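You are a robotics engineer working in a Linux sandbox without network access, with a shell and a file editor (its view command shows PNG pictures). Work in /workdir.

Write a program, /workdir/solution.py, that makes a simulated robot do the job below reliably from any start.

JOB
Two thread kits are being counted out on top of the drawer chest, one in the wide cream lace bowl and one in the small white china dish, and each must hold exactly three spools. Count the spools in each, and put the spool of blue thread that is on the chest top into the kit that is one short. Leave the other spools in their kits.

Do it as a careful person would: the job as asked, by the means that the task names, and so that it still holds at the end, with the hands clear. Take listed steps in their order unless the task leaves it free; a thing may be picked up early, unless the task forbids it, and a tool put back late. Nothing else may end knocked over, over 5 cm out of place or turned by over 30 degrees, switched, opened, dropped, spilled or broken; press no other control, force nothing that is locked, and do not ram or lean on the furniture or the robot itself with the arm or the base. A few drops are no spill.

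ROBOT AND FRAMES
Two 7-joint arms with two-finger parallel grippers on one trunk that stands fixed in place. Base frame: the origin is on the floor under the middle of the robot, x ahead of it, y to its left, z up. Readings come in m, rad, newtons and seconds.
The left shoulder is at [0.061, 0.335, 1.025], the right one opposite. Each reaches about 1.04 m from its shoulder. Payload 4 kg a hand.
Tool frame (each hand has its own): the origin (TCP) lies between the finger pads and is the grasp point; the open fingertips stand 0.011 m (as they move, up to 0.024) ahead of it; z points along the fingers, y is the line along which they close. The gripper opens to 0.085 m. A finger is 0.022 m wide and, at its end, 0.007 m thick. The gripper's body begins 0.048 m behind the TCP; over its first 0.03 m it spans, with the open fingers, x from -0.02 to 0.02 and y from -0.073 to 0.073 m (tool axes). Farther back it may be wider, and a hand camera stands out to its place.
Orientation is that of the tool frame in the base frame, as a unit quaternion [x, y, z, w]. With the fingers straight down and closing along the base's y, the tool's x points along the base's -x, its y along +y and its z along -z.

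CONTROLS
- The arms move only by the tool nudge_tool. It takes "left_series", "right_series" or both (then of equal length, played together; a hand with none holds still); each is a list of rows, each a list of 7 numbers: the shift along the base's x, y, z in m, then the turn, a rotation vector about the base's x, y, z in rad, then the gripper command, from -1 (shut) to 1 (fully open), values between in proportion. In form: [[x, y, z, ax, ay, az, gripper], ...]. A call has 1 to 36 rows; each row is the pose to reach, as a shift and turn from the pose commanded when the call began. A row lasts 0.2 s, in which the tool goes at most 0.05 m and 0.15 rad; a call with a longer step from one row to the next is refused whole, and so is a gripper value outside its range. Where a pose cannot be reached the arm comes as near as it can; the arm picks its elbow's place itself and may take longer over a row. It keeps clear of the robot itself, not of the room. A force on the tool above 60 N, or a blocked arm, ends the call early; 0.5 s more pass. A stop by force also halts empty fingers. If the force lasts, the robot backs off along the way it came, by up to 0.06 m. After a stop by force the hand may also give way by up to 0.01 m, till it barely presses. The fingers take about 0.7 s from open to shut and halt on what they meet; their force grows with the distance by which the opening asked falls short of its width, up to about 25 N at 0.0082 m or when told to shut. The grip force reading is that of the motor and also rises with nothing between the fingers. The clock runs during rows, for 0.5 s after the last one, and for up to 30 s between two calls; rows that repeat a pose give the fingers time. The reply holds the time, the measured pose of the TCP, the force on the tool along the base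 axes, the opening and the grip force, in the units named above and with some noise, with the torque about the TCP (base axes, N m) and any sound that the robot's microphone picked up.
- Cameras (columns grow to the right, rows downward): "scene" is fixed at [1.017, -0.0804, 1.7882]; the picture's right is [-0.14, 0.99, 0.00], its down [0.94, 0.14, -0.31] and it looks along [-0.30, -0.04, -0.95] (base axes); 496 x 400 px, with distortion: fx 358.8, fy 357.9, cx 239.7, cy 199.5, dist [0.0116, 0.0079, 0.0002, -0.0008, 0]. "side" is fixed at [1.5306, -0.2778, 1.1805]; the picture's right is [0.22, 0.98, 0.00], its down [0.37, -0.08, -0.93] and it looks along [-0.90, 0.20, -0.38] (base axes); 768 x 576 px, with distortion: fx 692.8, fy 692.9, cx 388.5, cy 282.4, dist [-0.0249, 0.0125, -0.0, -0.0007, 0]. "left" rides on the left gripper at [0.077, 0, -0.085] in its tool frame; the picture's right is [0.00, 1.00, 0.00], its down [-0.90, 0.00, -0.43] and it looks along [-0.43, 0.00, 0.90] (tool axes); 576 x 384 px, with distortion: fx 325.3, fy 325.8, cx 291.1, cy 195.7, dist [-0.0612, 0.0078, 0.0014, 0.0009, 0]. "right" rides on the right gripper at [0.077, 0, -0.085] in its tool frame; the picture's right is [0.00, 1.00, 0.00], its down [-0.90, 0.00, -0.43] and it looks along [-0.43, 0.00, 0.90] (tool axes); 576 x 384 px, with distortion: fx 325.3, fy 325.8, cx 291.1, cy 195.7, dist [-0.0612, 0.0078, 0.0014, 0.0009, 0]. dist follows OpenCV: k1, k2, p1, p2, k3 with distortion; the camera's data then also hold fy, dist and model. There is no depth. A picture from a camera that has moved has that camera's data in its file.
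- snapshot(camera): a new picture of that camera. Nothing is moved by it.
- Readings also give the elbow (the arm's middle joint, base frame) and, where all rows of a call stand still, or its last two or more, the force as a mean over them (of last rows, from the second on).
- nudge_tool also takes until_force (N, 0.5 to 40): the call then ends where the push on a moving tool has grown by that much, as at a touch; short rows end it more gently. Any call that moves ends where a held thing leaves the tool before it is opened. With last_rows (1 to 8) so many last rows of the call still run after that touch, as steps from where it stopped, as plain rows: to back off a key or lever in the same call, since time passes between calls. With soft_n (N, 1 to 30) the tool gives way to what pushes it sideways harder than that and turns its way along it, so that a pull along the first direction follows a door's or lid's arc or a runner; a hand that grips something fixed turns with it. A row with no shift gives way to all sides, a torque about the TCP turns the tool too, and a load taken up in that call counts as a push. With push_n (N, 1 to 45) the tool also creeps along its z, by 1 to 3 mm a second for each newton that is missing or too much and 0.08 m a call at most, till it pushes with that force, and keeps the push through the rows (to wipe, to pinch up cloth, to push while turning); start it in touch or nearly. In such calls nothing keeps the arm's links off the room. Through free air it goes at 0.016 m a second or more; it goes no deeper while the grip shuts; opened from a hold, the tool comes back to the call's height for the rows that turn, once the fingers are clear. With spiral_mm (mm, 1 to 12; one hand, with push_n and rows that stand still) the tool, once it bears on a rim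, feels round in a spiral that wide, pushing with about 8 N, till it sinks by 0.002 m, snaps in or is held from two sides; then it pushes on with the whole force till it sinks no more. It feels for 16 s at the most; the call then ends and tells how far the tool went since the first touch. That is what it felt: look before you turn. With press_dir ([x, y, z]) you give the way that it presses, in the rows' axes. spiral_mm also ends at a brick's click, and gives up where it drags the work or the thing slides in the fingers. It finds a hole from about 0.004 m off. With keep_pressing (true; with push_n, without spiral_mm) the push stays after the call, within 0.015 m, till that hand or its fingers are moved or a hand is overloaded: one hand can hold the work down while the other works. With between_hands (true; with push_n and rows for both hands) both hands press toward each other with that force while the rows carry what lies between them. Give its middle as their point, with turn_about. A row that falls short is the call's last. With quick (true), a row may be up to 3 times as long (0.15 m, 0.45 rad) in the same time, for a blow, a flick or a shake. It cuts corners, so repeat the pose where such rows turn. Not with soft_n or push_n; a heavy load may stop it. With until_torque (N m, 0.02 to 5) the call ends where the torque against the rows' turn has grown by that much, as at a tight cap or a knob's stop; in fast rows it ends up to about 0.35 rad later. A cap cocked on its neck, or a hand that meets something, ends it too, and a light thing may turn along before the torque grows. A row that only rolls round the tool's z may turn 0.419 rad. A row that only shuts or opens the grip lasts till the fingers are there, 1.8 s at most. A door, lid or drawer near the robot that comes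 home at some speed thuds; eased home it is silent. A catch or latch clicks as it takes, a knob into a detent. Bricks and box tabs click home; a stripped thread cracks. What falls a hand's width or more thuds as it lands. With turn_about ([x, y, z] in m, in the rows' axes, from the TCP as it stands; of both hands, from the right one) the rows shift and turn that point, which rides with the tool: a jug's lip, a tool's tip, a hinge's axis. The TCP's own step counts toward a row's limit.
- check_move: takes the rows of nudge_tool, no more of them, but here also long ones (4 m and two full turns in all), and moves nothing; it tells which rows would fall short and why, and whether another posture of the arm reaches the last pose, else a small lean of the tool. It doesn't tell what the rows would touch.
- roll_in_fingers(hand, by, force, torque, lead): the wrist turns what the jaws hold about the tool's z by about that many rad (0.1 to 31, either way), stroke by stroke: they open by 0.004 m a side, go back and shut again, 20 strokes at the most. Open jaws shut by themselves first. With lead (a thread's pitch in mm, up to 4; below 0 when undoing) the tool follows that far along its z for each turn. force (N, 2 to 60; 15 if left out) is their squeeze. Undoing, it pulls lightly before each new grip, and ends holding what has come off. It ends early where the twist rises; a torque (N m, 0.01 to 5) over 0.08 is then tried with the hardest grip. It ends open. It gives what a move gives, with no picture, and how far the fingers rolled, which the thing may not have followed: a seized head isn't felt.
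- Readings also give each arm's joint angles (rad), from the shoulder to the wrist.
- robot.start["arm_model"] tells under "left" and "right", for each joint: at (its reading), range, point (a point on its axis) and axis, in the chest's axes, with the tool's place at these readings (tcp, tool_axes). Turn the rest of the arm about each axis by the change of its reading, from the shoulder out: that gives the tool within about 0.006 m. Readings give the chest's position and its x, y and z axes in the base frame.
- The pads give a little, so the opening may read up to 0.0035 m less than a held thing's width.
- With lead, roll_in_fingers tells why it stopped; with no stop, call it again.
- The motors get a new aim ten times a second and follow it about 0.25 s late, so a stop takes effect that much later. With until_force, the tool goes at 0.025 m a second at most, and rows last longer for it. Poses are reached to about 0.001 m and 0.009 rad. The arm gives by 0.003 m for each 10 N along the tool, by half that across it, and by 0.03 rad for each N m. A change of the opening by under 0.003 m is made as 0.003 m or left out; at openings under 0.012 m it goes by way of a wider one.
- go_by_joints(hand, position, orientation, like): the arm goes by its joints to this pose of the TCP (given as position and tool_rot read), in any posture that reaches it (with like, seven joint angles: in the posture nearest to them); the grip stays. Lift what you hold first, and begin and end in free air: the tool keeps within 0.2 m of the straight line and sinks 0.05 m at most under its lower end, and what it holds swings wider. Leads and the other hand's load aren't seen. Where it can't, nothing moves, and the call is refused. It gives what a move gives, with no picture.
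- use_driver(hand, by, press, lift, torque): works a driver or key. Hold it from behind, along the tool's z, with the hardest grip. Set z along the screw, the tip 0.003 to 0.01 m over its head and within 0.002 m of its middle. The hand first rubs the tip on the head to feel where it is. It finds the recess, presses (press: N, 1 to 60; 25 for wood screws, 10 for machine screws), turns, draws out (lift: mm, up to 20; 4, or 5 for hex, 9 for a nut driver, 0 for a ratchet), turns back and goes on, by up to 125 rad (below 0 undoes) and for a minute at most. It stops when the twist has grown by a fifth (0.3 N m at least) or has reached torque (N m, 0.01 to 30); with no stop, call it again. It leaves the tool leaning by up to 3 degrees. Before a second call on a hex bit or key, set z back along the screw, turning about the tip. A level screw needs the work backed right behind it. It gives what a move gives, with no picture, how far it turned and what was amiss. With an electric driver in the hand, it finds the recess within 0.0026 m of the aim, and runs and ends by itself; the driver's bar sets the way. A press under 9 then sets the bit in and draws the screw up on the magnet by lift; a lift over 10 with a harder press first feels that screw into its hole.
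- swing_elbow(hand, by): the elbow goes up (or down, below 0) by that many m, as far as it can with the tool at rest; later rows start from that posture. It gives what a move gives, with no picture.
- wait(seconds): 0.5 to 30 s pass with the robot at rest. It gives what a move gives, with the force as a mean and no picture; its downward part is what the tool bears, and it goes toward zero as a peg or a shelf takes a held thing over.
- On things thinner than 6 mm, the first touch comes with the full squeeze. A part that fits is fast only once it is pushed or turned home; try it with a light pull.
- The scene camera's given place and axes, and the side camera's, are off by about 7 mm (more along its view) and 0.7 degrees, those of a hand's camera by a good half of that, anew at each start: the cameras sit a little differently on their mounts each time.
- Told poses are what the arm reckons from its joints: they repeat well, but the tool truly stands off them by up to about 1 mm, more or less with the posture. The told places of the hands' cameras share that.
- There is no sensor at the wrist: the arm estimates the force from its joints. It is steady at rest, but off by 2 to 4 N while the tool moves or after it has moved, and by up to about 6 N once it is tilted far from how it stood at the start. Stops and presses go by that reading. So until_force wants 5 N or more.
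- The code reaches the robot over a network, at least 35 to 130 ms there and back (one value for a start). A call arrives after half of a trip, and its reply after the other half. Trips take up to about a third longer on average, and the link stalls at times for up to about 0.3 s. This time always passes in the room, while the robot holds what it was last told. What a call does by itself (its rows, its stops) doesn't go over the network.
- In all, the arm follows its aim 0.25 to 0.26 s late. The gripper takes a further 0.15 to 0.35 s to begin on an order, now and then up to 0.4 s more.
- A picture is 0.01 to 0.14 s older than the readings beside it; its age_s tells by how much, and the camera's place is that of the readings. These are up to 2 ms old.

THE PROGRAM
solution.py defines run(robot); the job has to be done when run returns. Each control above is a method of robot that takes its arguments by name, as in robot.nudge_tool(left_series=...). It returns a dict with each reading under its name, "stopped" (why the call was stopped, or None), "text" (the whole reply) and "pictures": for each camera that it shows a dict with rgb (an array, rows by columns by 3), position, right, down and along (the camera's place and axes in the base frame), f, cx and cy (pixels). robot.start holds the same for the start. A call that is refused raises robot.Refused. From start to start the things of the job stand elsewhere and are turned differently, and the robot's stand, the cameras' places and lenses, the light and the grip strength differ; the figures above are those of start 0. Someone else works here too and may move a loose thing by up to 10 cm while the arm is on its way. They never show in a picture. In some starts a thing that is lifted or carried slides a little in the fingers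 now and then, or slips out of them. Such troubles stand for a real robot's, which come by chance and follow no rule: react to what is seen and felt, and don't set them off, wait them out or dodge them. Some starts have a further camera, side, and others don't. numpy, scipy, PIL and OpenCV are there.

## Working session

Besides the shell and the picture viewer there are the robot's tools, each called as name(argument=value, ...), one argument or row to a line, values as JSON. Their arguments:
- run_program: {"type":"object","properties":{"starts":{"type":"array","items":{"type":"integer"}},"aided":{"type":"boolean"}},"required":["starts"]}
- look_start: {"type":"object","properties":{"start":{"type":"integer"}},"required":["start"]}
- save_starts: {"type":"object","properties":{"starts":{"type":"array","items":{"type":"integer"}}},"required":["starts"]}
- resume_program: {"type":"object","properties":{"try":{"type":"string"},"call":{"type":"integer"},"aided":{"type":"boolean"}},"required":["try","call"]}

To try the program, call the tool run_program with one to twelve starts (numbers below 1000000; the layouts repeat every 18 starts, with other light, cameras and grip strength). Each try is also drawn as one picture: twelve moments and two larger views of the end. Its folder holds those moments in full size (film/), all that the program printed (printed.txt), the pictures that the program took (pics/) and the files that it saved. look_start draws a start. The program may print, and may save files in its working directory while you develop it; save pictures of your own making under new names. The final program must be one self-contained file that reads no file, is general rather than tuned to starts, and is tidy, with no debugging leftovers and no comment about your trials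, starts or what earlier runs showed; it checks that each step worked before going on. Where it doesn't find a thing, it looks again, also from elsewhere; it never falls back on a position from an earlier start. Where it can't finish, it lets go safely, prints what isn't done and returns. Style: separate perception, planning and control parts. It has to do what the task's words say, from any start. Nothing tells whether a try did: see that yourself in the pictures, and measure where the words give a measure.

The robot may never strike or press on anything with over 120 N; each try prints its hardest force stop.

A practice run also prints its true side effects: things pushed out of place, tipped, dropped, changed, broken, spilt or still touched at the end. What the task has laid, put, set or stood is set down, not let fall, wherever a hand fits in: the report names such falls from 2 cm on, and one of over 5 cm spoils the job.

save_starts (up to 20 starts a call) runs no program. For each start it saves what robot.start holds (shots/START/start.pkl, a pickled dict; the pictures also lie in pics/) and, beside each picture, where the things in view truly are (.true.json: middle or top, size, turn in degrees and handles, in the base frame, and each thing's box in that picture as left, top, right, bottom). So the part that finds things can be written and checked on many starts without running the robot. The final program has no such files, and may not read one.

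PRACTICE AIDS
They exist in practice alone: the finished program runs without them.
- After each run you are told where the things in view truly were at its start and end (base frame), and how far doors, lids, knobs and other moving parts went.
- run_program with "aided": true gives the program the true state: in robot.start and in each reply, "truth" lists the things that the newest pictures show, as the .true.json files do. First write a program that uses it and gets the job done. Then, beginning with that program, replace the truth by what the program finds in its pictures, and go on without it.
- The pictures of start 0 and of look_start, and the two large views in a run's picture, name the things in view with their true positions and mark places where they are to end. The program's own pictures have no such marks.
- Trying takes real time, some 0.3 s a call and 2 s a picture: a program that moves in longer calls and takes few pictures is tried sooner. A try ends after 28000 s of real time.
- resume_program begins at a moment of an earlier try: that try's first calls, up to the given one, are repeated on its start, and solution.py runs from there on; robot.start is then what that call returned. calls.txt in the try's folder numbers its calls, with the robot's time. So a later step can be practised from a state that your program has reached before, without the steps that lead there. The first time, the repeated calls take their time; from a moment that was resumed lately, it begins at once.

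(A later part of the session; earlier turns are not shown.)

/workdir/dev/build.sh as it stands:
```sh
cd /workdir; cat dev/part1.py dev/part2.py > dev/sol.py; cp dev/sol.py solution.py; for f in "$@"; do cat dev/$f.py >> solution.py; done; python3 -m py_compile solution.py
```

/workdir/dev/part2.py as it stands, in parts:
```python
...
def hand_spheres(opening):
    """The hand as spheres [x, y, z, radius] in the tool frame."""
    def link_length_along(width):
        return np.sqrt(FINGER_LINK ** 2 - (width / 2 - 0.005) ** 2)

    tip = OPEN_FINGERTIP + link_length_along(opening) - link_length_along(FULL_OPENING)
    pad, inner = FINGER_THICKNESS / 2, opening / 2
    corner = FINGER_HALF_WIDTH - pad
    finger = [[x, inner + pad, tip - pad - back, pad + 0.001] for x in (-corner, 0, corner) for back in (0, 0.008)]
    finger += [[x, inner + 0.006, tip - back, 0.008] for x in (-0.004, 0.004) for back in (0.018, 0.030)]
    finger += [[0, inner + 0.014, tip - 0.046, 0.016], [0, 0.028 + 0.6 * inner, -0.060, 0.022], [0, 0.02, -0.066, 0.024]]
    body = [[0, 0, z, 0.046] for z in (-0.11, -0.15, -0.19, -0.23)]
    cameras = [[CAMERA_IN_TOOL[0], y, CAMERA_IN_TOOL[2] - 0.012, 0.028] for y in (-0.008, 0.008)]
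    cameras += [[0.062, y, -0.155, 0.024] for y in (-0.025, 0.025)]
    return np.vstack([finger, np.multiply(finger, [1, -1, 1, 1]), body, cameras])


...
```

```bash
cd /workdir && python3 - <<'EOF'
def rep(s,a,b,n=1):
    assert s.count(a)==n,(s.count(a),a)
    return s.replace(a,b)
p=open('dev/part2.py').read()
p=rep(p,'''    finger += [[0, inner + 0.014, tip - 0.046, 0.016], [0, 0.028 + 0.6 * inner, -0.060, 0.022], [0, 0.02, -0.066, 0.024]]
''','''    finger += [[0, inner + 0.014, tip - 0.046, 0.016], [0, 0.028 + 0.6 * inner, -0.060, 0.022],
               [0, 0.02, -0.066, 0.024]]
''')
open('dev/part2.py','w').write(p)
EOF
sh dev/build.sh && cmp solution.py dev/sol.py && md5sum solution.py && tail -14 solution.py
```

```text
b48aaf666adeb9202f8c75eda1abe521  solution.py
        raise GiveUp(f"the blue spool is in the {vessel.name}, but the upright spools count "
                     + ", ".join(f"{count} in the {other.name}" for other, count in counts.items()))


def run(robot):
    job = Job(robot)
    try:
        job.run()
    except (GiveUp, Mishap) as trouble:
        print(f"Not done: {trouble}.")
    try:
        job.stand_clear()
    except Mishap as trouble:
        print(f"The hand may not be clear: {trouble}.")
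```

run_program(
  starts=[200,201,202,203,204,205,206,207,208],
)

```text
start 200: the program ran to its end; ended at 65 s after 34 calls; force stops 0; side effects: none; picture: runs/018_start200/film.png
truly, at the start (base frame, m): thread spool middle [0.653, -0.049, 0.787], turned -124.0 degrees; lace bowl middle [0.934, -0.042, 0.778], turned -33.0 degrees; large lace snowflake middle [0.515, 0.078, 0.763], turned -33.0 degrees; tumbler ruler middle [0.73, 0.237, 0.859], turned -17.0 degrees; wrought easel middle [0.737, 0.249, 0.887], turned -17.0 degrees; small lace snowflake middle [0.615, 0.044, 0.763], turned -40.0 degrees; quilted placemat middle [0.709, 0.182, 0.761], its own corners [[0.457, 0.14, 0.762], [0.825, -0.028, 0.762], [0.966, 0.235, 0.762], [0.59, 0.392, 0.762]], 100% lying open
truly, at the end (base frame, m): thread spool middle [0.917, -0.059, 0.789], turned -128.0 degrees; lace bowl middle [0.934, -0.042, 0.778], turned -33.0 degrees; thread spool middle [0.796, -0.222, 0.796], turned -44.0 degrees; thread spool middle [0.806, -0.191, 0.796], turned -46.0 degrees; thread spool middle [0.828, -0.213, 0.795], turned -45.0 degrees; bead dish middle [0.81, -0.208, 0.779], turned -45.0 degrees; wrought easel middle [0.737, 0.249, 0.887], turned -17.0 degrees
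truly, parts that move: top chest drawer slides from 0 (shut) to 344 (open) mm: 0 at the start, 0 to 0 on the way, 0 at the end; second chest drawer slides from 0 (shut) to 344 (open) mm: 0 at the start, 0 to 0 on the way, 0 at the end; third chest drawer slides from 0 (shut) to 344 (open) mm: 0 at the start, 0 to 0 on the way, 0 at the end
Counted 2 in the lace bowl, 3 in the china dish.
Done: the blue spool stands in the lace bowl, and each kit holds 3 spools.

start 201: the program ran to its end; ended at 68 s after 34 calls; force stops 0; side effects: none; picture: runs/018_start201/film.png
truly, at the start (base frame, m): thread spool middle [0.513, -0.068, 0.787], turned -25.0 degrees; lace bowl middle [0.899, -0.078, 0.778], turned -33.0 degrees; large lace snowflake middle [0.48, 0.043, 0.763], turned -33.0 degrees; tumbler ruler middle [0.695, 0.201, 0.859], turned -17.0 degrees; wrought easel middle [0.702, 0.214, 0.887], turned -17.0 degrees; small lace snowflake middle [0.58, 0.008, 0.763], turned -40.0 degrees; quilted placemat middle [0.674, 0.147, 0.761], its own corners [[0.422, 0.104, 0.762], [0.79, -0.063, 0.762], [0.931, 0.199, 0.762], [0.554, 0.357, 0.762]], 100% lying open; christmas stocking middle [0.715, -0.078, 0.762], its own corners [[0.561, 0.093, 0.763], [0.74, -0.272, 0.762], [0.803, 0.091, 0.763], [0.649, 0.118, 0.764]], 100% lying open; top chest drawer middle [0.663, -0.001, 0.684], slid to 0.0 (shut 0.0, open 0.344)
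truly, at the end (base frame, m): thread spool middle [0.879, -0.089, 0.789], turned -35.0 degrees; lace bowl middle [0.899, -0.078, 0.778], turned -33.0 degrees; thread spool middle [0.761, -0.258, 0.796], turned -44.0 degrees; thread spool middle [0.77, -0.226, 0.796], turned -46.0 degrees; thread spool middle [0.793, -0.248, 0.795], turned -45.0 degrees; bead dish middle [0.774, -0.244, 0.779], turned -45.0 degrees; wrought easel middle [0.702, 0.214, 0.887], turned -17.0 degrees; christmas stocking middle [0.715, -0.078, 0.762], its own corners [[0.561, 0.093, 0.763], [0.74, -0.272, 0.762], [0.803, 0.091, 0.763], [0.649, 0.118, 0.764]], 100% lying open; tumbler ruler middle [0.695, 0.201, 0.859], turned -17.0 degrees
truly, parts that move: top chest drawer slides from 0 (shut) to 344 (open) mm: 0 at the start, 0 to 0 on the way, 0 at the end; second chest drawer slides from 0 (shut) to 344 (open) mm: 0 at the start, 0 to 0 on the way, 0 at the end; third chest drawer slides from 0 (shut) to 344 (open) mm: 0 at the start, 0 to 0 on the way, 0 at the end
Counted 2 in the lace bowl, 3 in the china dish.
Done: the blue spool stands in the lace bowl, and each kit holds 3 spools.

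start 202: the program ran to its end; ended at 70 s after 34 calls; force stops 0; side effects: none; picture: runs/018_start202/film.png
truly, at the start (base frame, m): thread spool middle [0.575, -0.19, 0.787], turned -179.0 degrees; lace bowl middle [0.934, -0.184, 0.778], turned -33.0 degrees; large lace snowflake middle [0.515, -0.063, 0.763], turned -33.0 degrees; tumbler ruler middle [0.73, 0.095, 0.859], turned -17.0 degrees; wrought easel middle [0.737, 0.108, 0.887], turned -17.0 degrees; small lace snowflake middle [0.616, -0.098, 0.763], turned -40.0 degrees; quilted placemat middle [0.709, 0.041, 0.761], its own corners [[0.458, -0.002, 0.762], [0.825, -0.169, 0.762], [0.966, 0.093, 0.762], [0.59, 0.251, 0.762]], 100% lying open
truly, at the end (base frame, m): thread spool middle [0.919, -0.199, 0.789], turned 180.0 degrees; lace bowl middle [0.934, -0.184, 0.778], turned -33.0 degrees; thread spool middle [0.796, -0.364, 0.796], turned -44.0 degrees; thread spool middle [0.806, -0.332, 0.796], turned -46.0 degrees; small lace snowflake middle [0.616, -0.098, 0.763], turned -40.0 degrees; bead dish middle [0.81, -0.35, 0.779], turned -45.0 degrees; thread spool middle [0.828, -0.354, 0.795], turned -45.0 degrees; christmas stocking middle [0.75, -0.184, 0.762], its own corners [[0.596, -0.013, 0.763], [0.776, -0.378, 0.762], [0.838, -0.015, 0.763], [0.685, 0.012, 0.764]], 100% lying open; large lace snowflake middle [0.515, -0.063, 0.763], turned -33.0 degrees
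truly, parts that move: top chest drawer slides from 0 (shut) to 344 (open) mm: 0 at the start, 0 to 0 on the way, 0 at the end; second chest drawer slides from 0 (shut) to 344 (open) mm: 0 at the start, 0 to 0 on the way, 0 at the end; third chest drawer slides from 0 (shut) to 344 (open) mm: 0 at the start, 0 to 0 on the way, 0 at the end
Counted 2 in the lace bowl, 3 in the china dish.
Done: the blue spool stands in the lace bowl, and each kit holds 3 spools.

start 203: the program ran to its end; ended at 66 s after 33 calls; force stops 0; side effects: none; picture: runs/018_start203/film.png
truly, at the start (base frame, m): thread spool middle [0.535, -0.082, 0.787], turned 114.0 degrees; lace bowl middle [0.899, -0.078, 0.778], turned -33.0 degrees; large lace snowflake middle [0.48, 0.043, 0.763], turned -33.0 degrees; small lace snowflake middle [0.58, 0.008, 0.763], turned -40.0 degrees; tumbler ruler middle [0.695, 0.201, 0.859], turned -17.0 degrees; wrought easel middle [0.702, 0.214, 0.887], turned -17.0 degrees; quilted placemat middle [0.674, 0.147, 0.761], its own corners [[0.422, 0.104, 0.762], [0.79, -0.063, 0.762], [0.931, 0.199, 0.762], [0.554, 0.357, 0.762]], 100% lying open; thread spool middle [0.761, -0.257, 0.796], turned -44.0 degrees; christmas stocking middle [0.715, -0.078, 0.762], its own corners [[0.561, 0.093, 0.763], [0.74, -0.272, 0.762], [0.803, 0.091, 0.763], [0.649, 0.118, 0.764]], 100% lying open; thread spool middle [0.77, -0.226, 0.796], turned -46.0 degrees; top chest drawer middle [0.663, -0.001, 0.684], slid to 0.0 (shut 0.0, open 0.344); bead dish middle [0.774, -0.244, 0.779], turned -45.0 degrees; thread spool middle [0.793, -0.248, 0.795], turned -45.0 degrees
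truly, at the end (base frame, m): thread spool middle [0.885, -0.096, 0.789], turned 97.0 degrees; lace bowl middle [0.899, -0.078, 0.778], turned -33.0 degrees; thread spool middle [0.761, -0.257, 0.796], turned -44.0 degrees; thread spool middle [0.77, -0.226, 0.796], turned -46.0 degrees; thread spool middle [0.793, -0.248, 0.795], turned -45.0 degrees; bead dish middle [0.774, -0.244, 0.779], turned -45.0 degrees; wrought easel middle [0.702, 0.214, 0.887], turned -17.0 degrees; christmas stocking middle [0.715, -0.078, 0.762], its own corners [[0.561, 0.093, 0.763], [0.74, -0.272, 0.762], [0.803, 0.091, 0.763], [0.649, 0.118, 0.764]], 100% lying open; tumbler ruler middle [0.695, 0.201, 0.859], turned -17.0 degrees
truly, parts that move: top chest drawer slides from 0 (shut) to 344 (open) mm: 0 at the start, 0 to 0 on the way, 0 at the end; second chest drawer slides from 0 (shut) to 344 (open) mm: 0 at the start, 0 to 0 on the way, 0 at the end; third chest drawer slides from 0 (shut) to 344 (open) mm: 0 at the start, 0 to 0 on the way, 0 at the end
Counted 2 in the lace bowl, 3 in the china dish.
Done: the blue spool stands in the lace bowl, and each kit holds 3 spools.

start 204: the program ran to its end; ended at 71 s after 34 calls; force stops 0; side effects: none; picture: runs/018_start204/film.png
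truly, at the start (base frame, m): thread spool middle [0.549, -0.086, 0.787], turned 80.0 degrees; lace bowl middle [0.899, -0.078, 0.778], turned -33.0 degrees; tumbler ruler middle [0.695, 0.201, 0.859], turned -17.0 degrees; wrought easel middle [0.702, 0.214, 0.887], turned -17.0 degrees; large lace snowflake middle [0.48, 0.043, 0.763], turned -33.0 degrees; small lace snowflake middle [0.58, 0.008, 0.763], turned -40.0 degrees; quilted placemat middle [0.674, 0.147, 0.761], its own corners [[0.422, 0.104, 0.762], [0.79, -0.063, 0.762], [0.931, 0.199, 0.762], [0.554, 0.357, 0.762]], 100% lying open; thread spool middle [0.761, -0.258, 0.796], turned -44.0 degrees; christmas stocking middle [0.715, -0.078, 0.762], its own corners [[0.561, 0.093, 0.763], [0.74, -0.272, 0.762], [0.803, 0.091, 0.763], [0.649, 0.118, 0.764]], 100% lying open; thread spool middle [0.77, -0.226, 0.796], turned -46.0 degrees; bead dish middle [0.774, -0.244, 0.779], turned -45.0 degrees; top chest drawer middle [0.663, -0.001, 0.684], slid to 0.0 (shut 0.0, open 0.344); thread spool middle [0.793, -0.248, 0.795], turned -45.0 degrees
truly, at the end (base frame, m): thread spool middle [0.885, -0.096, 0.789], turned 64.0 degrees; lace bowl middle [0.899, -0.078, 0.778], turned -33.0 degrees; thread spool middle [0.761, -0.258, 0.796], turned -44.0 degrees; thread spool middle [0.77, -0.226, 0.796], turned -46.0 degrees; thread spool middle [0.793, -0.248, 0.795], turned -45.0 degrees; bead dish middle [0.774, -0.244, 0.779], turned -45.0 degrees; wrought easel middle [0.702, 0.214, 0.887], turned -17.0 degrees; christmas stocking middle [0.715, -0.078, 0.762], its own corners [[0.561, 0.093, 0.763], [0.74, -0.272, 0.762], [0.803, 0.091, 0.763], [0.649, 0.118, 0.764]], 100% lying open;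 tumbler ruler middle [0.695, 0.201, 0.859], turned -17.0 degrees
truly, parts that move: top chest drawer slides from 0 (shut) to 344 (open) mm: 0 at the start, 0 to 0 on the way, 0 at the end; second chest drawer slides from 0 (shut) to 344 (open) mm: 0 at the start, 0 to 0 on the way, 0 at the end; third chest drawer slides from 0 (shut) to 344 (open) mm: 0 at the start, 0 to 0 on the way, 0 at the end
Counted 2 in the lace bowl, 3 in the china dish.
Done: the blue spool stands in the lace bowl, and each kit holds 3 spools.

start 205: the program ran to its end; ended at 66 s after 33 calls; force stops 0; side effects: none; picture: runs/018_start205/film.png
truly, at the start (base frame, m): thread spool middle [0.563, -0.109, 0.787], turned 48.0 degrees; lace bowl middle [0.899, -0.078, 0.778], turned -33.0 degrees; thread spool middle [0.761, -0.257, 0.796], turned -44.0 degrees; thread spool middle [0.77, -0.226, 0.796], turned -46.0 degrees; large lace snowflake middle [0.48, 0.043, 0.763], turned -33.0 degrees; small lace snowflake middle [0.58, 0.008, 0.763], turned -40.0 degrees; tumbler ruler middle [0.695, 0.201, 0.859], turned -17.0 degrees; bead dish middle [0.774, -0.244, 0.779], turned -45.0 degrees; wrought easel middle [0.702, 0.214, 0.887], turned -17.0 degrees; christmas stocking middle [0.715, -0.078, 0.762], its own corners [[0.561, 0.093, 0.763], [0.74, -0.272, 0.762], [0.803, 0.091, 0.763], [0.649, 0.118, 0.764]], 100% lying open; thread spool middle [0.793, -0.248, 0.795], turned -45.0 degrees; quilted placemat middle [0.674, 0.147, 0.761], its own corners [[0.422, 0.104, 0.762], [0.79, -0.063, 0.762], [0.931, 0.199, 0.762], [0.554, 0.357, 0.762]], 100% lying open; top chest drawer middle [0.663, -0.001, 0.684], slid to 0.0 (shut 0.0, open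 0.344)
truly, at the end (base frame, m): thread spool middle [0.883, -0.093, 0.789], turned 45.0 degrees; lace bowl middle [0.899, -0.078, 0.778], turned -33.0 degrees; thread spool middle [0.761, -0.257, 0.796], turned -44.0 degrees; thread spool middle [0.77, -0.226, 0.796], turned -46.0 degrees; thread spool middle [0.793, -0.248, 0.795], turned -45.0 degrees; bead dish middle [0.774, -0.244, 0.779], turned -45.0 degrees; wrought easel middle [0.702, 0.214, 0.887], turned -17.0 degrees; christmas stocking middle [0.715, -0.078, 0.762], its own corners [[0.561, 0.093, 0.763], [0.74, -0.272, 0.762], [0.803, 0.091, 0.763], [0.649, 0.118, 0.764]], 100% lying open; tumbler ruler middle [0.695, 0.201, 0.859], turned -17.0 degrees
truly, parts that move: top chest drawer slides from 0 (shut) to 344 (open) mm: 0 at the start, 0 to 0 on the way, 0 at the end; second chest drawer slides from 0 (shut) to 344 (open) mm: 0 at the start, 0 to 0 on the way, 0 at the end; third chest drawer slides from 0 (shut) to 344 (open) mm: 0 at the start, 0 to 0 on the way, 0 at the end
Counted 2 in the lace bowl, 3 in the china dish.
Done: the blue spool stands in the lace bowl, and each kit holds 3 spools.

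start 206: the program ran to its end; ended at 68 s after 34 calls; force stops 0; side effects: none; picture: runs/018_start206/film.png
truly, at the start (base frame, m): thread spool middle [0.605, -0.085, 0.787], turned -73.0 degrees; lace bowl middle [0.97, -0.078, 0.778], turned -33.0 degrees; large lace snowflake middle [0.551, 0.043, 0.763], turned -33.0 degrees; tumbler ruler middle [0.765, 0.201, 0.859], turned -17.0 degrees; wrought easel middle [0.773, 0.214, 0.887], turned -17.0 degrees; small lace snowflake middle [0.651, 0.008, 0.763], turned -40.0 degrees; quilted placemat middle [0.745, 0.147, 0.761], its own corners [[0.493, 0.104, 0.762], [0.861, -0.063, 0.762], [1.001, 0.199, 0.762], [0.625, 0.357, 0.762]], 100% lying open; top chest drawer middle [0.733, -0.001, 0.684], slid to 0.0 (shut 0.0, open 0.344)
truly, at the end (base frame, m): thread spool middle [0.953, -0.093, 0.789], turned -78.0 degrees; lace bowl middle [0.97, -0.078, 0.778], turned -33.0 degrees; thread spool middle [0.831, -0.257, 0.796], turned -44.0 degrees; thread spool middle [0.841, -0.226, 0.796], turned -46.0 degrees; bead dish middle [0.845, -0.244, 0.779], turned -45.0 degrees; thread spool middle [0.864, -0.248, 0.795], turned -45.0 degrees
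truly, parts that move: top chest drawer slides from 0 (shut) to 344 (open) mm: 0 at the start, 0 to 0 on the way, 0 at the end; second chest drawer slides from 0 (shut) to 344 (open) mm: 0 at the start, 0 to 0 on the way, 0 at the end; third chest drawer slides from 0 (shut) to 344 (open) mm: 0 at the start, 0 to 0 on the way, 0 at the end
Counted 2 in the lace bowl, 3 in the china dish.
Done: the blue spool stands in the lace bowl, and each kit holds 3 spools.

start 207: the program ran to its end; ended at 67 s after 34 calls; force stops 0; side effects: none; picture: runs/018_start207/film.png
truly, at the start (base frame, m): thread spool middle [0.614, -0.145, 0.787], turned 142.0 degrees; lace bowl middle [0.97, -0.148, 0.778], turned -33.0 degrees; large lace snowflake middle [0.551, -0.028, 0.763], turned -33.0 degrees; small lace snowflake middle [0.651, -0.062, 0.763], turned -40.0 degrees; tumbler ruler middle [0.765, 0.13, 0.859], turned -17.0 degrees; wrought easel middle [0.773, 0.143, 0.887], turned -17.0 degrees
truly, at the end (base frame, m): thread spool middle [0.954, -0.169, 0.789], turned 137.0 degrees; lace bowl middle [0.97, -0.148, 0.778], turned -33.0 degrees; thread spool middle [0.831, -0.328, 0.796], turned -44.0 degrees; thread spool middle [0.841, -0.297, 0.796], turned -46.0 degrees; small lace snowflake middle [0.651, -0.062, 0.763], turned -40.0 degrees; bead dish middle [0.845, -0.314, 0.779], turned -45.0 degrees; thread spool middle [0.864, -0.319, 0.795], turned -45.0 degrees; large lace snowflake middle [0.551, -0.028, 0.763], turned -33.0 degrees; christmas stocking middle [0.786, -0.149, 0.762], its own corners [[0.632, 0.022, 0.763], [0.811, -0.343, 0.762], [0.873, 0.02, 0.763], [0.72, 0.047, 0.764]], 100% lying open
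truly, parts that move: top chest drawer slides from 0 (shut) to 344 (open) mm: 0 at the start, 0 to 0 on the way, 0 at the end; second chest drawer slides from 0 (shut) to 344 (open) mm: 0 at the start, 0 to 0 on the way, 0 at the end; third chest drawer slides from 0 (shut) to 344 (open) mm: 0 at the start, 0 to 0 on the way, 0 at the end
Counted 2 in the lace bowl, 3 in the china dish.
Done: the blue spool stands in the lace bowl, and each kit holds 3 spools.

start 208: the program ran to its end; ended at 67 s after 33 calls; force stops 0; side effects: none; picture: runs/018_start208/film.png
truly, at the start (base frame, m): thread spool middle [0.646, -0.208, 0.787], turned -38.0 degrees; lace bowl middle [0.934, -0.184, 0.778], turned -33.0 degrees; large lace snowflake middle [0.515, -0.063, 0.763], turned -33.0 degrees; tumbler ruler middle [0.73, 0.095, 0.859], turned -17.0 degrees; wrought easel middle [0.737, 0.108, 0.887], turned -17.0 degrees; small lace snowflake middle [0.616, -0.098, 0.763], turned -40.0 degrees; quilted placemat middle [0.709, 0.041, 0.761], its own corners [[0.458, -0.002, 0.762], [0.825, -0.169, 0.762], [0.966, 0.093, 0.762], [0.59, 0.251, 0.762]], 100% lying open; thread spool middle [0.796, -0.364, 0.796], turned -44.0 degrees; thread spool middle [0.806, -0.332, 0.796], turned -46.0 degrees; bead dish middle [0.81, -0.35, 0.779], turned -45.0 degrees; thread spool middle [0.828, -0.354, 0.795], turned -45.0 degrees
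truly, at the end (base frame, m): thread spool middle [0.917, -0.199, 0.789], turned -41.0 degrees; lace bowl middle [0.934, -0.184, 0.778], turned -33.0 degrees; thread spool middle [0.796, -0.364, 0.796], turned -44.0 degrees; thread spool middle [0.806, -0.332, 0.796], turned -46.0 degrees; small lace snowflake middle [0.616, -0.098, 0.763], turned -40.0 degrees; bead dish middle [0.81, -0.35, 0.779], turned -45.0 degrees; thread spool middle [0.828, -0.354, 0.795], turned -45.0 degrees; christmas stocking middle [0.75, -0.184, 0.762], its own corners [[0.596, -0.013, 0.763], [0.776, -0.378, 0.762], [0.838, -0.015, 0.763], [0.685, 0.012, 0.764]], 100% lying open; large lace snowflake middle [0.515, -0.063, 0.763], turned -33.0 degrees
truly, parts that move: top chest drawer slides from 0 (shut) to 344 (open) mm: 0 at the start, 0 to 0 on the way, 0 at the end; second chest drawer slides from 0 (shut) to 344 (open) mm: 0 at the start, 0 to 0 on the way, 0 at the end; third chest drawer slides from 0 (shut) to 344 (open) mm: 0 at the start, 0 to 0 on the way, 0 at the end
Counted 2 in the lace bowl, 3 in the china dish.
Done: the blue spool stands in the lace bowl, and each kit holds 3 spools.
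```

```bash
cd /workdir && md5sum solution.py && wc -l solution.py && ls runs | tail -12
```

```text
b48aaf666adeb9202f8c75eda1abe521  solution.py
1293 solution.py
017_start28
017_start29
017_start31
018_start200
018_start201
018_start202
018_start203
018_start204
018_start205
018_start206
018_start207
018_start208
```

run_program(
  starts=[209,210,211,212,213,214,215,216,217],
)

```text
start 209: the program ran to its end; ended at 72 s after 34 calls; force stops 0; side effects: none; picture: runs/019_start209/film.png
truly, at the start (base frame, m): thread spool middle [0.612, -0.073, 0.787], turned 137.0 degrees; lace bowl middle [0.899, -0.078, 0.778], turned -33.0 degrees; large lace snowflake middle [0.48, 0.043, 0.763], turned -33.0 degrees; small lace snowflake middle [0.58, 0.008, 0.763], turned -40.0 degrees; tumbler ruler middle [0.695, 0.201, 0.859], turned -17.0 degrees; wrought easel middle [0.702, 0.214, 0.887], turned -17.0 degrees; quilted placemat middle [0.674, 0.147, 0.761], its own corners [[0.422, 0.104, 0.762], [0.79, -0.063, 0.762], [0.931, 0.199, 0.762], [0.554, 0.357, 0.762]], 100% lying open; thread spool middle [0.761, -0.258, 0.796], turned -44.0 degrees; thread spool middle [0.771, -0.226, 0.796], turned -45.0 degrees; bead dish middle [0.774, -0.244, 0.779], turned -45.0 degrees; thread spool middle [0.793, -0.249, 0.795], turned -45.0 degrees; christmas stocking middle [0.715, -0.078, 0.762], its own corners [[0.561, 0.093, 0.763], [0.74, -0.272, 0.762], [0.803, 0.091, 0.763], [0.649, 0.118, 0.764]], 100% lying open; top chest drawer middle [0.663, -0.001, 0.684], slid to 0.0 (shut 0.0, open 0.344)
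truly, at the end (base frame, m): thread spool middle [0.88, -0.095, 0.789], turned 127.0 degrees; lace bowl middle [0.899, -0.078, 0.778], turned -33.0 degrees; thread spool middle [0.761, -0.258, 0.796], turned -44.0 degrees; thread spool middle [0.771, -0.226, 0.796], turned -45.0 degrees; thread spool middle [0.793, -0.249, 0.795], turned -45.0 degrees; bead dish middle [0.774, -0.244, 0.779], turned -45.0 degrees; wrought easel middle [0.702, 0.214, 0.887], turned -17.0 degrees; christmas stocking middle [0.715, -0.078, 0.762], its own corners [[0.561, 0.093, 0.763], [0.74, -0.272, 0.762], [0.803, 0.091, 0.763], [0.649, 0.118, 0.764]], 100% lying open; tumbler ruler middle [0.695, 0.201, 0.859], turned -17.0 degrees
truly, parts that move: top chest drawer slides from 0 (shut) to 344 (open) mm: 0 at the start, 0 to 0 on the way, 0 at the end; second chest drawer slides from 0 (shut) to 344 (open) mm: 0 at the start, 0 to 0 on the way, 0 at the end; third chest drawer slides from 0 (shut) to 344 (open) mm: 0 at the start, 0 to 0 on the way, 0 at the end
Counted 2 in the lace bowl, 3 in the china dish.
Done: the blue spool stands in the lace bowl, and each kit holds 3 spools.

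start 210: the program ran to its end; ended at 71 s after 34 calls; force stops 0; side effects: none; picture: runs/019_start210/film.png
truly, at the start (base frame, m): thread spool middle [0.611, -0.082, 0.787], turned -32.0 degrees; lace bowl middle [0.899, -0.078, 0.778], turned -33.0 degrees; large lace snowflake middle [0.48, 0.043, 0.763], turned -33.0 degrees; tumbler ruler middle [0.695, 0.201, 0.859], turned -17.0 degrees; wrought easel middle [0.702, 0.214, 0.887], turned -17.0 degrees; thread spool middle [0.761, -0.257, 0.796], turned -44.0 degrees; small lace snowflake middle [0.58, 0.008, 0.763], turned -40.0 degrees; thread spool middle [0.77, -0.226, 0.796], turned -44.0 degrees; bead dish middle [0.774, -0.244, 0.779], turned -45.0 degrees; quilted placemat middle [0.674, 0.147, 0.761], its own corners [[0.422, 0.104, 0.762], [0.79, -0.063, 0.762], [0.931, 0.199, 0.762], [0.554, 0.357, 0.762]], 100% lying open; thread spool middle [0.793, -0.248, 0.795], turned -45.0 degrees; christmas stocking middle [0.715, -0.078, 0.762], its own corners [[0.561, 0.093, 0.763], [0.74, -0.272, 0.762], [0.803, 0.091, 0.763], [0.649, 0.118, 0.764]], 100% lying open
truly, at the end (base frame, m): thread spool middle [0.885, -0.095, 0.789], turned -36.0 degrees; lace bowl middle [0.899, -0.078, 0.778], turned -33.0 degrees; thread spool middle [0.761, -0.257, 0.796], turned -44.0 degrees; thread spool middle [0.77, -0.226, 0.796], turned -44.0 degrees; thread spool middle [0.793, -0.248, 0.795], turned -45.0 degrees; bead dish middle [0.774, -0.244, 0.779], turned -45.0 degrees; wrought easel middle [0.702, 0.214, 0.887], turned -17.0 degrees; christmas stocking middle [0.715, -0.078, 0.762], its own corners [[0.561, 0.093, 0.763], [0.74, -0.272, 0.762], [0.803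, 0.091, 0.763], [0.649, 0.118, 0.764]], 100% lying open; tumbler ruler middle [0.695, 0.201, 0.859], turned -17.0 degrees
truly, parts that move: top chest drawer slides from 0 (shut) to 344 (open) mm: 0 at the start, 0 to 0 on the way, 0 at the end; second chest drawer slides from 0 (shut) to 344 (open) mm: 0 at the start, 0 to 0 on the way, 0 at the end; third chest drawer slides from 0 (shut) to 344 (open) mm: 0 at the start, 0 to 0 on the way, 0 at the end
Counted 2 in the lace bowl, 3 in the china dish.
Done: the blue spool stands in the lace bowl, and each kit holds 3 spools.

start 211: the program ran to its end; ended at 68 s after 34 calls; force stops 0; side effects: none; picture: runs/019_start211/film.png
truly, at the start (base frame, m): thread spool middle [0.622, -0.083, 0.787], turned 137.0 degrees; lace bowl middle [0.97, -0.078, 0.778], turned -33.0 degrees; large lace snowflake middle [0.551, 0.043, 0.763], turned -33.0 degrees; small lace snowflake middle [0.651, 0.008, 0.763], turned -40.0 degrees; tumbler ruler middle [0.765, 0.201, 0.859], turned -17.0 degrees; wrought easel middle [0.773, 0.213, 0.887], turned -17.0 degrees; quilted placemat middle [0.745, 0.147, 0.761], its own corners [[0.493, 0.104, 0.762], [0.861, -0.064, 0.762], [1.002, 0.199, 0.762], [0.625, 0.357, 0.762]], 100% lying open; christmas stocking middle [0.786, -0.078, 0.762], its own corners [[0.632, 0.093, 0.763], [0.811, -0.272, 0.761], [0.873, 0.09, 0.763], [0.72, 0.118, 0.764]], 100% lying open; top chest drawer middle [0.733, -0.001, 0.684], slid to 0.0 (shut 0.0, open 0.344); thread spool middle [0.831, -0.258, 0.796], turned -44.0 degrees
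truly, at the end (base frame, m): thread spool middle [0.954, -0.101, 0.789], turned 141.0 degrees; lace bowl middle [0.97, -0.078, 0.778], turned -33.0 degrees; thread spool middle [0.831, -0.258, 0.796], turned -44.0 degrees; thread spool middle [0.841, -0.226, 0.796], turned -46.0 degrees; bead dish middle [0.845, -0.244, 0.779], turned -45.0 degrees; thread spool middle [0.864, -0.249, 0.795], turned -45.0 degrees
truly, parts that move: top chest drawer slides from 0 (shut) to 344 (open) mm: 0 at the start, 0 to 0 on the way, 0 at the end; second chest drawer slides from 0 (shut) to 344 (open) mm: 0 at the start, 0 to 0 on the way, 0 at the end; third chest drawer slides from 0 (shut) to 344 (open) mm: 0 at the start, 0 to 0 on the way, 0 at the end
Counted 2 in the lace bowl, 3 in the china dish.
Done: the blue spool stands in the lace bowl, and each kit holds 3 spools.

start 212: the program ran to its end; ended at 70 s after 34 calls; force stops 0; side effects: none; picture: runs/019_start212/film.png
truly, at the start (base frame, m): thread spool middle [0.6, -0.12, 0.787], turned 45.0 degrees; lace bowl middle [0.934, -0.113, 0.778], turned -33.0 degrees; large lace snowflake middle [0.515, 0.008, 0.763], turned -33.0 degrees; tumbler ruler middle [0.73, 0.166, 0.859], turned -17.0 degrees; wrought easel middle [0.737, 0.178, 0.887], turned -17.0 degrees; small lace snowflake middle [0.615, -0.027, 0.763], turned -40.0 degrees; quilted placemat middle [0.709, 0.112, 0.761], its own corners [[0.458, 0.069, 0.762], [0.825, -0.099, 0.762], [0.966, 0.164, 0.762], [0.59, 0.322, 0.762]], 100% lying open; thread spool middle [0.796, -0.293, 0.796], turned -44.0 degrees
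truly, at the end (base frame, m): thread spool middle [0.922, -0.131, 0.789], turned 43.0 degrees; lace bowl middle [0.934, -0.113, 0.778], turned -33.0 degrees; thread spool middle [0.796, -0.293, 0.796], turned -44.0 degrees; thread spool middle [0.806, -0.261, 0.796], turned -46.0 degrees; bead dish middle [0.81, -0.279, 0.779], turned -45.0 degrees; thread spool middle [0.828, -0.284, 0.795], turned -45.0 degrees; christmas stocking middle [0.75, -0.113, 0.762], its own corners [[0.596, 0.058, 0.763], [0.776, -0.307, 0.762], [0.838, 0.055, 0.763], [0.685, 0.083, 0.764]], 100% lying open; small lace snowflake middle [0.615, -0.027, 0.763], turned -40.0 degrees
truly, parts that move: top chest drawer slides from 0 (shut) to 344 (open) mm: 0 at the start, 0 to 0 on the way, 0 at the end; second chest drawer slides from 0 (shut) to 344 (open) mm: 0 at the start, 0 to 0 on the way, 0 at the end; third chest drawer slides from 0 (shut) to 344 (open) mm: 0 at the start, 0 to 0 on the way, 0 at the end
Counted 2 in the lace bowl, 3 in the china dish.
Done: the blue spool stands in the lace bowl, and each kit holds 3 spools.

start 213: the program ran to its end; ended at 67 s after 34 calls; force stops 0; side effects: none; picture: runs/019_start213/film.png
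truly, at the start (base frame, m): thread spool middle [0.534, -0.066, 0.787], turned 82.0 degrees; lace bowl middle [0.899, -0.078, 0.778], turned -33.0 degrees; wrought easel middle [0.702, 0.214, 0.887], turned -17.0 degrees; tumbler ruler middle [0.695, 0.201, 0.859], turned -17.0 degrees; large lace snowflake middle [0.48, 0.043, 0.763], turned -33.0 degrees; quilted placemat middle [0.674, 0.147, 0.761], its own corners [[0.422, 0.104, 0.762], [0.79, -0.063, 0.762], [0.931, 0.199, 0.762], [0.554, 0.357, 0.762]], 100% lying open; small lace snowflake middle [0.58, 0.008, 0.763], turned -40.0 degrees; thread spool middle [0.761, -0.257, 0.796], turned -44.0 degrees; thread spool middle [0.77, -0.226, 0.796], turned -46.0 degrees; bead dish middle [0.774, -0.244, 0.779], turned -45.0 degrees; thread spool middle [0.793, -0.248, 0.795], turned -45.0 degrees; top chest drawer middle [0.663, -0.001, 0.684], slid to 0.0 (shut 0.0, open 0.344); christmas stocking middle [0.715, -0.078, 0.762], its own corners [[0.561, 0.093, 0.763], [0.74, -0.272, 0.762], [0.803, 0.091, 0.763], [0.649, 0.118, 0.764]], 100% lying open
truly, at the end (base frame, m): thread spool middle [0.881, -0.1, 0.789], turned 53.0 degrees; lace bowl middle [0.899, -0.078, 0.778], turned -33.0 degrees; thread spool middle [0.761, -0.257, 0.796], turned -44.0 degrees; thread spool middle [0.77, -0.226, 0.796], turned -46.0 degrees; thread spool middle [0.793, -0.248, 0.795], turned -45.0 degrees; bead dish middle [0.774, -0.244, 0.779], turned -45.0 degrees; wrought easel middle [0.702, 0.214, 0.887], turned -17.0 degrees; christmas stocking middle [0.715, -0.078, 0.762], its own corners [[0.561, 0.093, 0.763], [0.74, -0.272, 0.762], [0.803, 0.091, 0.763], [0.649, 0.118, 0.764]], 100% lying open; tumbler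 ruler middle [0.695, 0.201, 0.859], turned -17.0 degrees
truly, parts that move: top chest drawer slides from 0 (shut) to 344 (open) mm: 0 at the start, 0 to 0 on the way, 0 at the end; second chest drawer slides from 0 (shut) to 344 (open) mm: 0 at the start, 0 to 0 on the way, 0 at the end; third chest drawer slides from 0 (shut) to 344 (open) mm: 0 at the start, 0 to 0 on the way, 0 at the end
Counted 2 in the lace bowl, 3 in the china dish.
Done: the blue spool stands in the lace bowl, and each kit holds 3 spools.

start 214: the program ran to its end; ended at 66 s after 33 calls; force stops 0; side effects: none; picture: runs/019_start214/film.png
truly, at the start (base frame, m): thread spool middle [0.484, -0.104, 0.787], turned 27.0 degrees; lace bowl middle [0.864, -0.113, 0.778], turned -33.0 degrees; tumbler ruler middle [0.659, 0.166, 0.859], turned -17.0 degrees; large lace snowflake middle [0.445, 0.008, 0.763], turned -33.0 degrees; wrought easel middle [0.667, 0.178, 0.887], turned -17.0 degrees; small lace snowflake middle [0.545, -0.027, 0.763], turned -40.0 degrees; quilted placemat middle [0.638, 0.112, 0.761], its own corners [[0.387, 0.069, 0.762], [0.755, -0.099, 0.762], [0.895, 0.164, 0.762], [0.519, 0.322, 0.762]], 100% lying open; christmas stocking middle [0.68, -0.113, 0.762], its own corners [[0.526, 0.058, 0.763], [0.705, -0.307, 0.762], [0.767, 0.055, 0.763], [0.614, 0.082, 0.764]], 100% lying open; thread spool middle [0.725, -0.293, 0.796], turned -44.0 degrees; thread spool middle [0.735, -0.261, 0.796], turned -46.0 degrees; top chest drawer middle [0.627, -0.036, 0.684], slid to 0.0 (shut 0.0, open 0.344); thread spool middle [0.758, -0.284, 0.795], turned -45.0 degrees; bead dish middle [0.739, -0.279, 0.779], turned -45.0 degrees
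truly, at the end (base frame, m): thread spool middle [0.85, -0.131, 0.789], turned -2.0 degrees; lace bowl middle [0.864, -0.113, 0.778], turned -33.0 degrees; thread spool middle [0.725, -0.293, 0.796], turned -44.0 degrees; thread spool middle [0.735, -0.261, 0.796], turned -46.0 degrees; thread spool middle [0.758, -0.284, 0.795], turned -45.0 degrees; bead dish middle [0.739, -0.279, 0.779], turned -45.0 degrees; christmas stocking middle [0.68, -0.113, 0.762], its own corners [[0.526, 0.058, 0.763], [0.705, -0.307, 0.762], [0.767, 0.055, 0.763], [0.614, 0.082, 0.764]], 100% lying open; wrought easel middle [0.667, 0.178, 0.887], turned -17.0 degrees; small lace snowflake middle [0.545, -0.027, 0.763], turned -40.0 degrees; tumbler ruler middle [0.659, 0.166, 0.859], turned -17.0 degrees
truly, parts that move: top chest drawer slides from 0 (shut) to 344 (open) mm: 0 at the start, 0 to 0 on the way, 0 at the end; second chest drawer slides from 0 (shut) to 344 (open) mm: 0 at the start, 0 to 0 on the way, 0 at the end; third chest drawer slides from 0 (shut) to 344 (open) mm: 0 at the start, 0 to 0 on the way, 0 at the end
Counted 2 in the lace bowl, 3 in the china dish.
Done: the blue spool stands in the lace bowl, and each kit holds 3 spools.

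start 215: the program ran to its end; ended at 69 s after 33 calls; force stops 0; side effects: none; picture: runs/019_start215/film.png
truly, at the start (base frame, m): thread spool middle [0.553, -0.086, 0.787], turned 59.0 degrees; lace bowl middle [0.899, -0.078, 0.778], turned -33.0 degrees; tumbler ruler middle [0.695, 0.201, 0.859], turned -17.0 degrees; wrought easel middle [0.702, 0.214, 0.887], turned -17.0 degrees; large lace snowflake middle [0.48, 0.043, 0.763], turned -33.0 degrees; small lace snowflake middle [0.58, 0.008, 0.763], turned -40.0 degrees; quilted placemat middle [0.674, 0.147, 0.761], its own corners [[0.422, 0.104, 0.762], [0.79, -0.063, 0.762], [0.931, 0.199, 0.762], [0.554, 0.357, 0.762]], 100% lying open; christmas stocking middle [0.715, -0.078, 0.762], its own corners [[0.561, 0.093, 0.763], [0.74, -0.272, 0.762], [0.803, 0.091, 0.763], [0.649, 0.118, 0.764]], 100% lying open; top chest drawer middle [0.663, -0.001, 0.684], slid to 0.0 (shut 0.0, open 0.344); thread spool middle [0.761, -0.257, 0.796], turned -44.0 degrees; thread spool middle [0.771, -0.226, 0.796], turned -46.0 degrees; bead dish middle [0.774, -0.244, 0.779], turned -45.0 degrees
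truly, at the end (base frame, m): thread spool middle [0.88, -0.098, 0.789], turned 33.0 degrees; lace bowl middle [0.899, -0.078, 0.778], turned -33.0 degrees; thread spool middle [0.761, -0.257, 0.796], turned -44.0 degrees; thread spool middle [0.771, -0.226, 0.796], turned -46.0 degrees; thread spool middle [0.793, -0.248, 0.795], turned -45.0 degrees; bead dish middle [0.774, -0.244, 0.779], turned -45.0 degrees; wrought easel middle [0.702, 0.214, 0.887], turned -17.0 degrees; christmas stocking middle [0.715, -0.078, 0.762], its own corners [[0.561, 0.093, 0.763], [0.74, -0.272, 0.762], [0.803, 0.091, 0.763], [0.649, 0.118, 0.764]], 100% lying open; tumbler ruler middle [0.695, 0.201, 0.859], turned -17.0 degrees
truly, parts that move: top chest drawer slides from 0 (shut) to 344 (open) mm: 0 at the start, 0 to 0 on the way, 0 at the end; second chest drawer slides from 0 (shut) to 344 (open) mm: 0 at the start, 0 to 0 on the way, 0 at the end; third chest drawer slides from 0 (shut) to 344 (open) mm: 0 at the start, 0 to 0 on the way, 0 at the end
Counted 2 in the lace bowl, 3 in the china dish.
Done: the blue spool stands in the lace bowl, and each kit holds 3 spools.

start 216: the program ran to its end; ended at 68 s after 34 calls; force stops 0; side effects: none; picture: runs/019_start216/film.png
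truly, at the start (base frame, m): thread spool middle [0.646, -0.104, 0.787], turned 122.0 degrees; lace bowl middle [0.934, -0.042, 0.778], turned -33.0 degrees; large lace snowflake middle [0.515, 0.078, 0.763], turned -33.0 degrees; thread spool middle [0.796, -0.222, 0.796], turned -44.0 degrees; small lace snowflake middle [0.615, 0.044, 0.763], turned -40.0 degrees; tumbler ruler middle [0.73, 0.237, 0.859], turned -17.0 degrees; wrought easel middle [0.737, 0.249, 0.887], turned -17.0 degrees; thread spool middle [0.806, -0.191, 0.796], turned -45.0 degrees; bead dish middle [0.81, -0.208, 0.779], turned -45.0 degrees; thread spool middle [0.829, -0.213, 0.795], turned -45.0 degrees; quilted placemat middle [0.709, 0.182, 0.761], its own corners [[0.457, 0.14, 0.762], [0.825, -0.028, 0.762], [0.966, 0.235, 0.762], [0.59, 0.392, 0.762]], 100% lying open
truly, at the end (base frame, m): thread spool middle [0.92, -0.06, 0.789], turned 118.0 degrees; lace bowl middle [0.934, -0.042, 0.778], turned -33.0 degrees; thread spool middle [0.796, -0.222, 0.796], turned -44.0 degrees; thread spool middle [0.806, -0.191, 0.796], turned -45.0 degrees; thread spool middle [0.829, -0.213, 0.795], turned -45.0 degrees; bead dish middle [0.81, -0.208, 0.779], turned -45.0 degrees; wrought easel middle [0.737, 0.249, 0.887], turned -17.0 degrees
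truly, parts that move: top chest drawer slides from 0 (shut) to 344 (open) mm: 0 at the start, 0 to 0 on the way, 0 at the end; second chest drawer slides from 0 (shut) to 344 (open) mm: 0 at the start, 0 to 0 on the way, 0 at the end; third chest drawer slides from 0 (shut) to 344 (open) mm: 0 at the start, 0 to 0 on the way, 0 at the end
Counted 2 in the lace bowl, 3 in the china dish.
Done: the blue spool stands in the lace bowl, and each kit holds 3 spools.

start 217: the program ran to its end; ended at 69 s after 34 calls; force stops 0; side effects: none; picture: runs/019_start217/film.png
truly, at the start (base frame, m): thread spool middle [0.561, -0.09, 0.787], turned -160.0 degrees; lace bowl middle [0.899, -0.078, 0.778], turned -33.0 degrees; large lace snowflake middle [0.48, 0.043, 0.763], turned -33.0 degrees; tumbler ruler middle [0.695, 0.201, 0.859], turned -17.0 degrees; wrought easel middle [0.702, 0.214, 0.887], turned -17.0 degrees; small lace snowflake middle [0.58, 0.008, 0.763], turned -40.0 degrees; quilted placemat middle [0.674, 0.147, 0.761], its own corners [[0.422, 0.104, 0.762], [0.79, -0.063, 0.762], [0.931, 0.199, 0.762], [0.554, 0.357, 0.762]], 100% lying open; thread spool middle [0.761, -0.258, 0.796], turned -44.0 degrees; thread spool middle [0.771, -0.226, 0.796], turned -45.0 degrees; bead dish middle [0.774, -0.244, 0.779], turned -45.0 degrees; thread spool middle [0.793, -0.249, 0.795], turned -45.0 degrees; christmas stocking middle [0.715, -0.078, 0.762], its own corners [[0.561, 0.093, 0.763], [0.74, -0.272, 0.762], [0.803, 0.091, 0.763], [0.649, 0.118, 0.764]], 100% lying open
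truly, at the end (base frame, m): thread spool middle [0.881, -0.091, 0.789], turned -169.0 degrees; lace bowl middle [0.899, -0.078, 0.778], turned -33.0 degrees; thread spool middle [0.761, -0.258, 0.796], turned -44.0 degrees; thread spool middle [0.771, -0.226, 0.796], turned -45.0 degrees; thread spool middle [0.793, -0.249, 0.795], turned -45.0 degrees; bead dish middle [0.774, -0.244, 0.779], turned -45.0 degrees; wrought easel middle [0.702, 0.214, 0.887], turned -17.0 degrees; christmas stocking middle [0.715, -0.078, 0.762], its own corners [[0.561, 0.093, 0.763], [0.74, -0.272, 0.762], [0.803, 0.091, 0.763], [0.649, 0.118, 0.764]], 100% lying open; tumbler ruler middle [0.695, 0.201, 0.859], turned -17.0 degrees
truly, parts that move: top chest drawer slides from 0 (shut) to 344 (open) mm: 0 at the start, 0 to 0 on the way, 0 at the end; second chest drawer slides from 0 (shut) to 344 (open) mm: 0 at the start, 0 to 0 on the way, 0 at the end; third chest drawer slides from 0 (shut) to 344 (open) mm: 0 at the start, 0 to 0 on the way, 0 at the end
Counted 2 in the lace bowl, 3 in the china dish.
Done: the blue spool stands in the lace bowl, and each kit holds 3 spools.
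```

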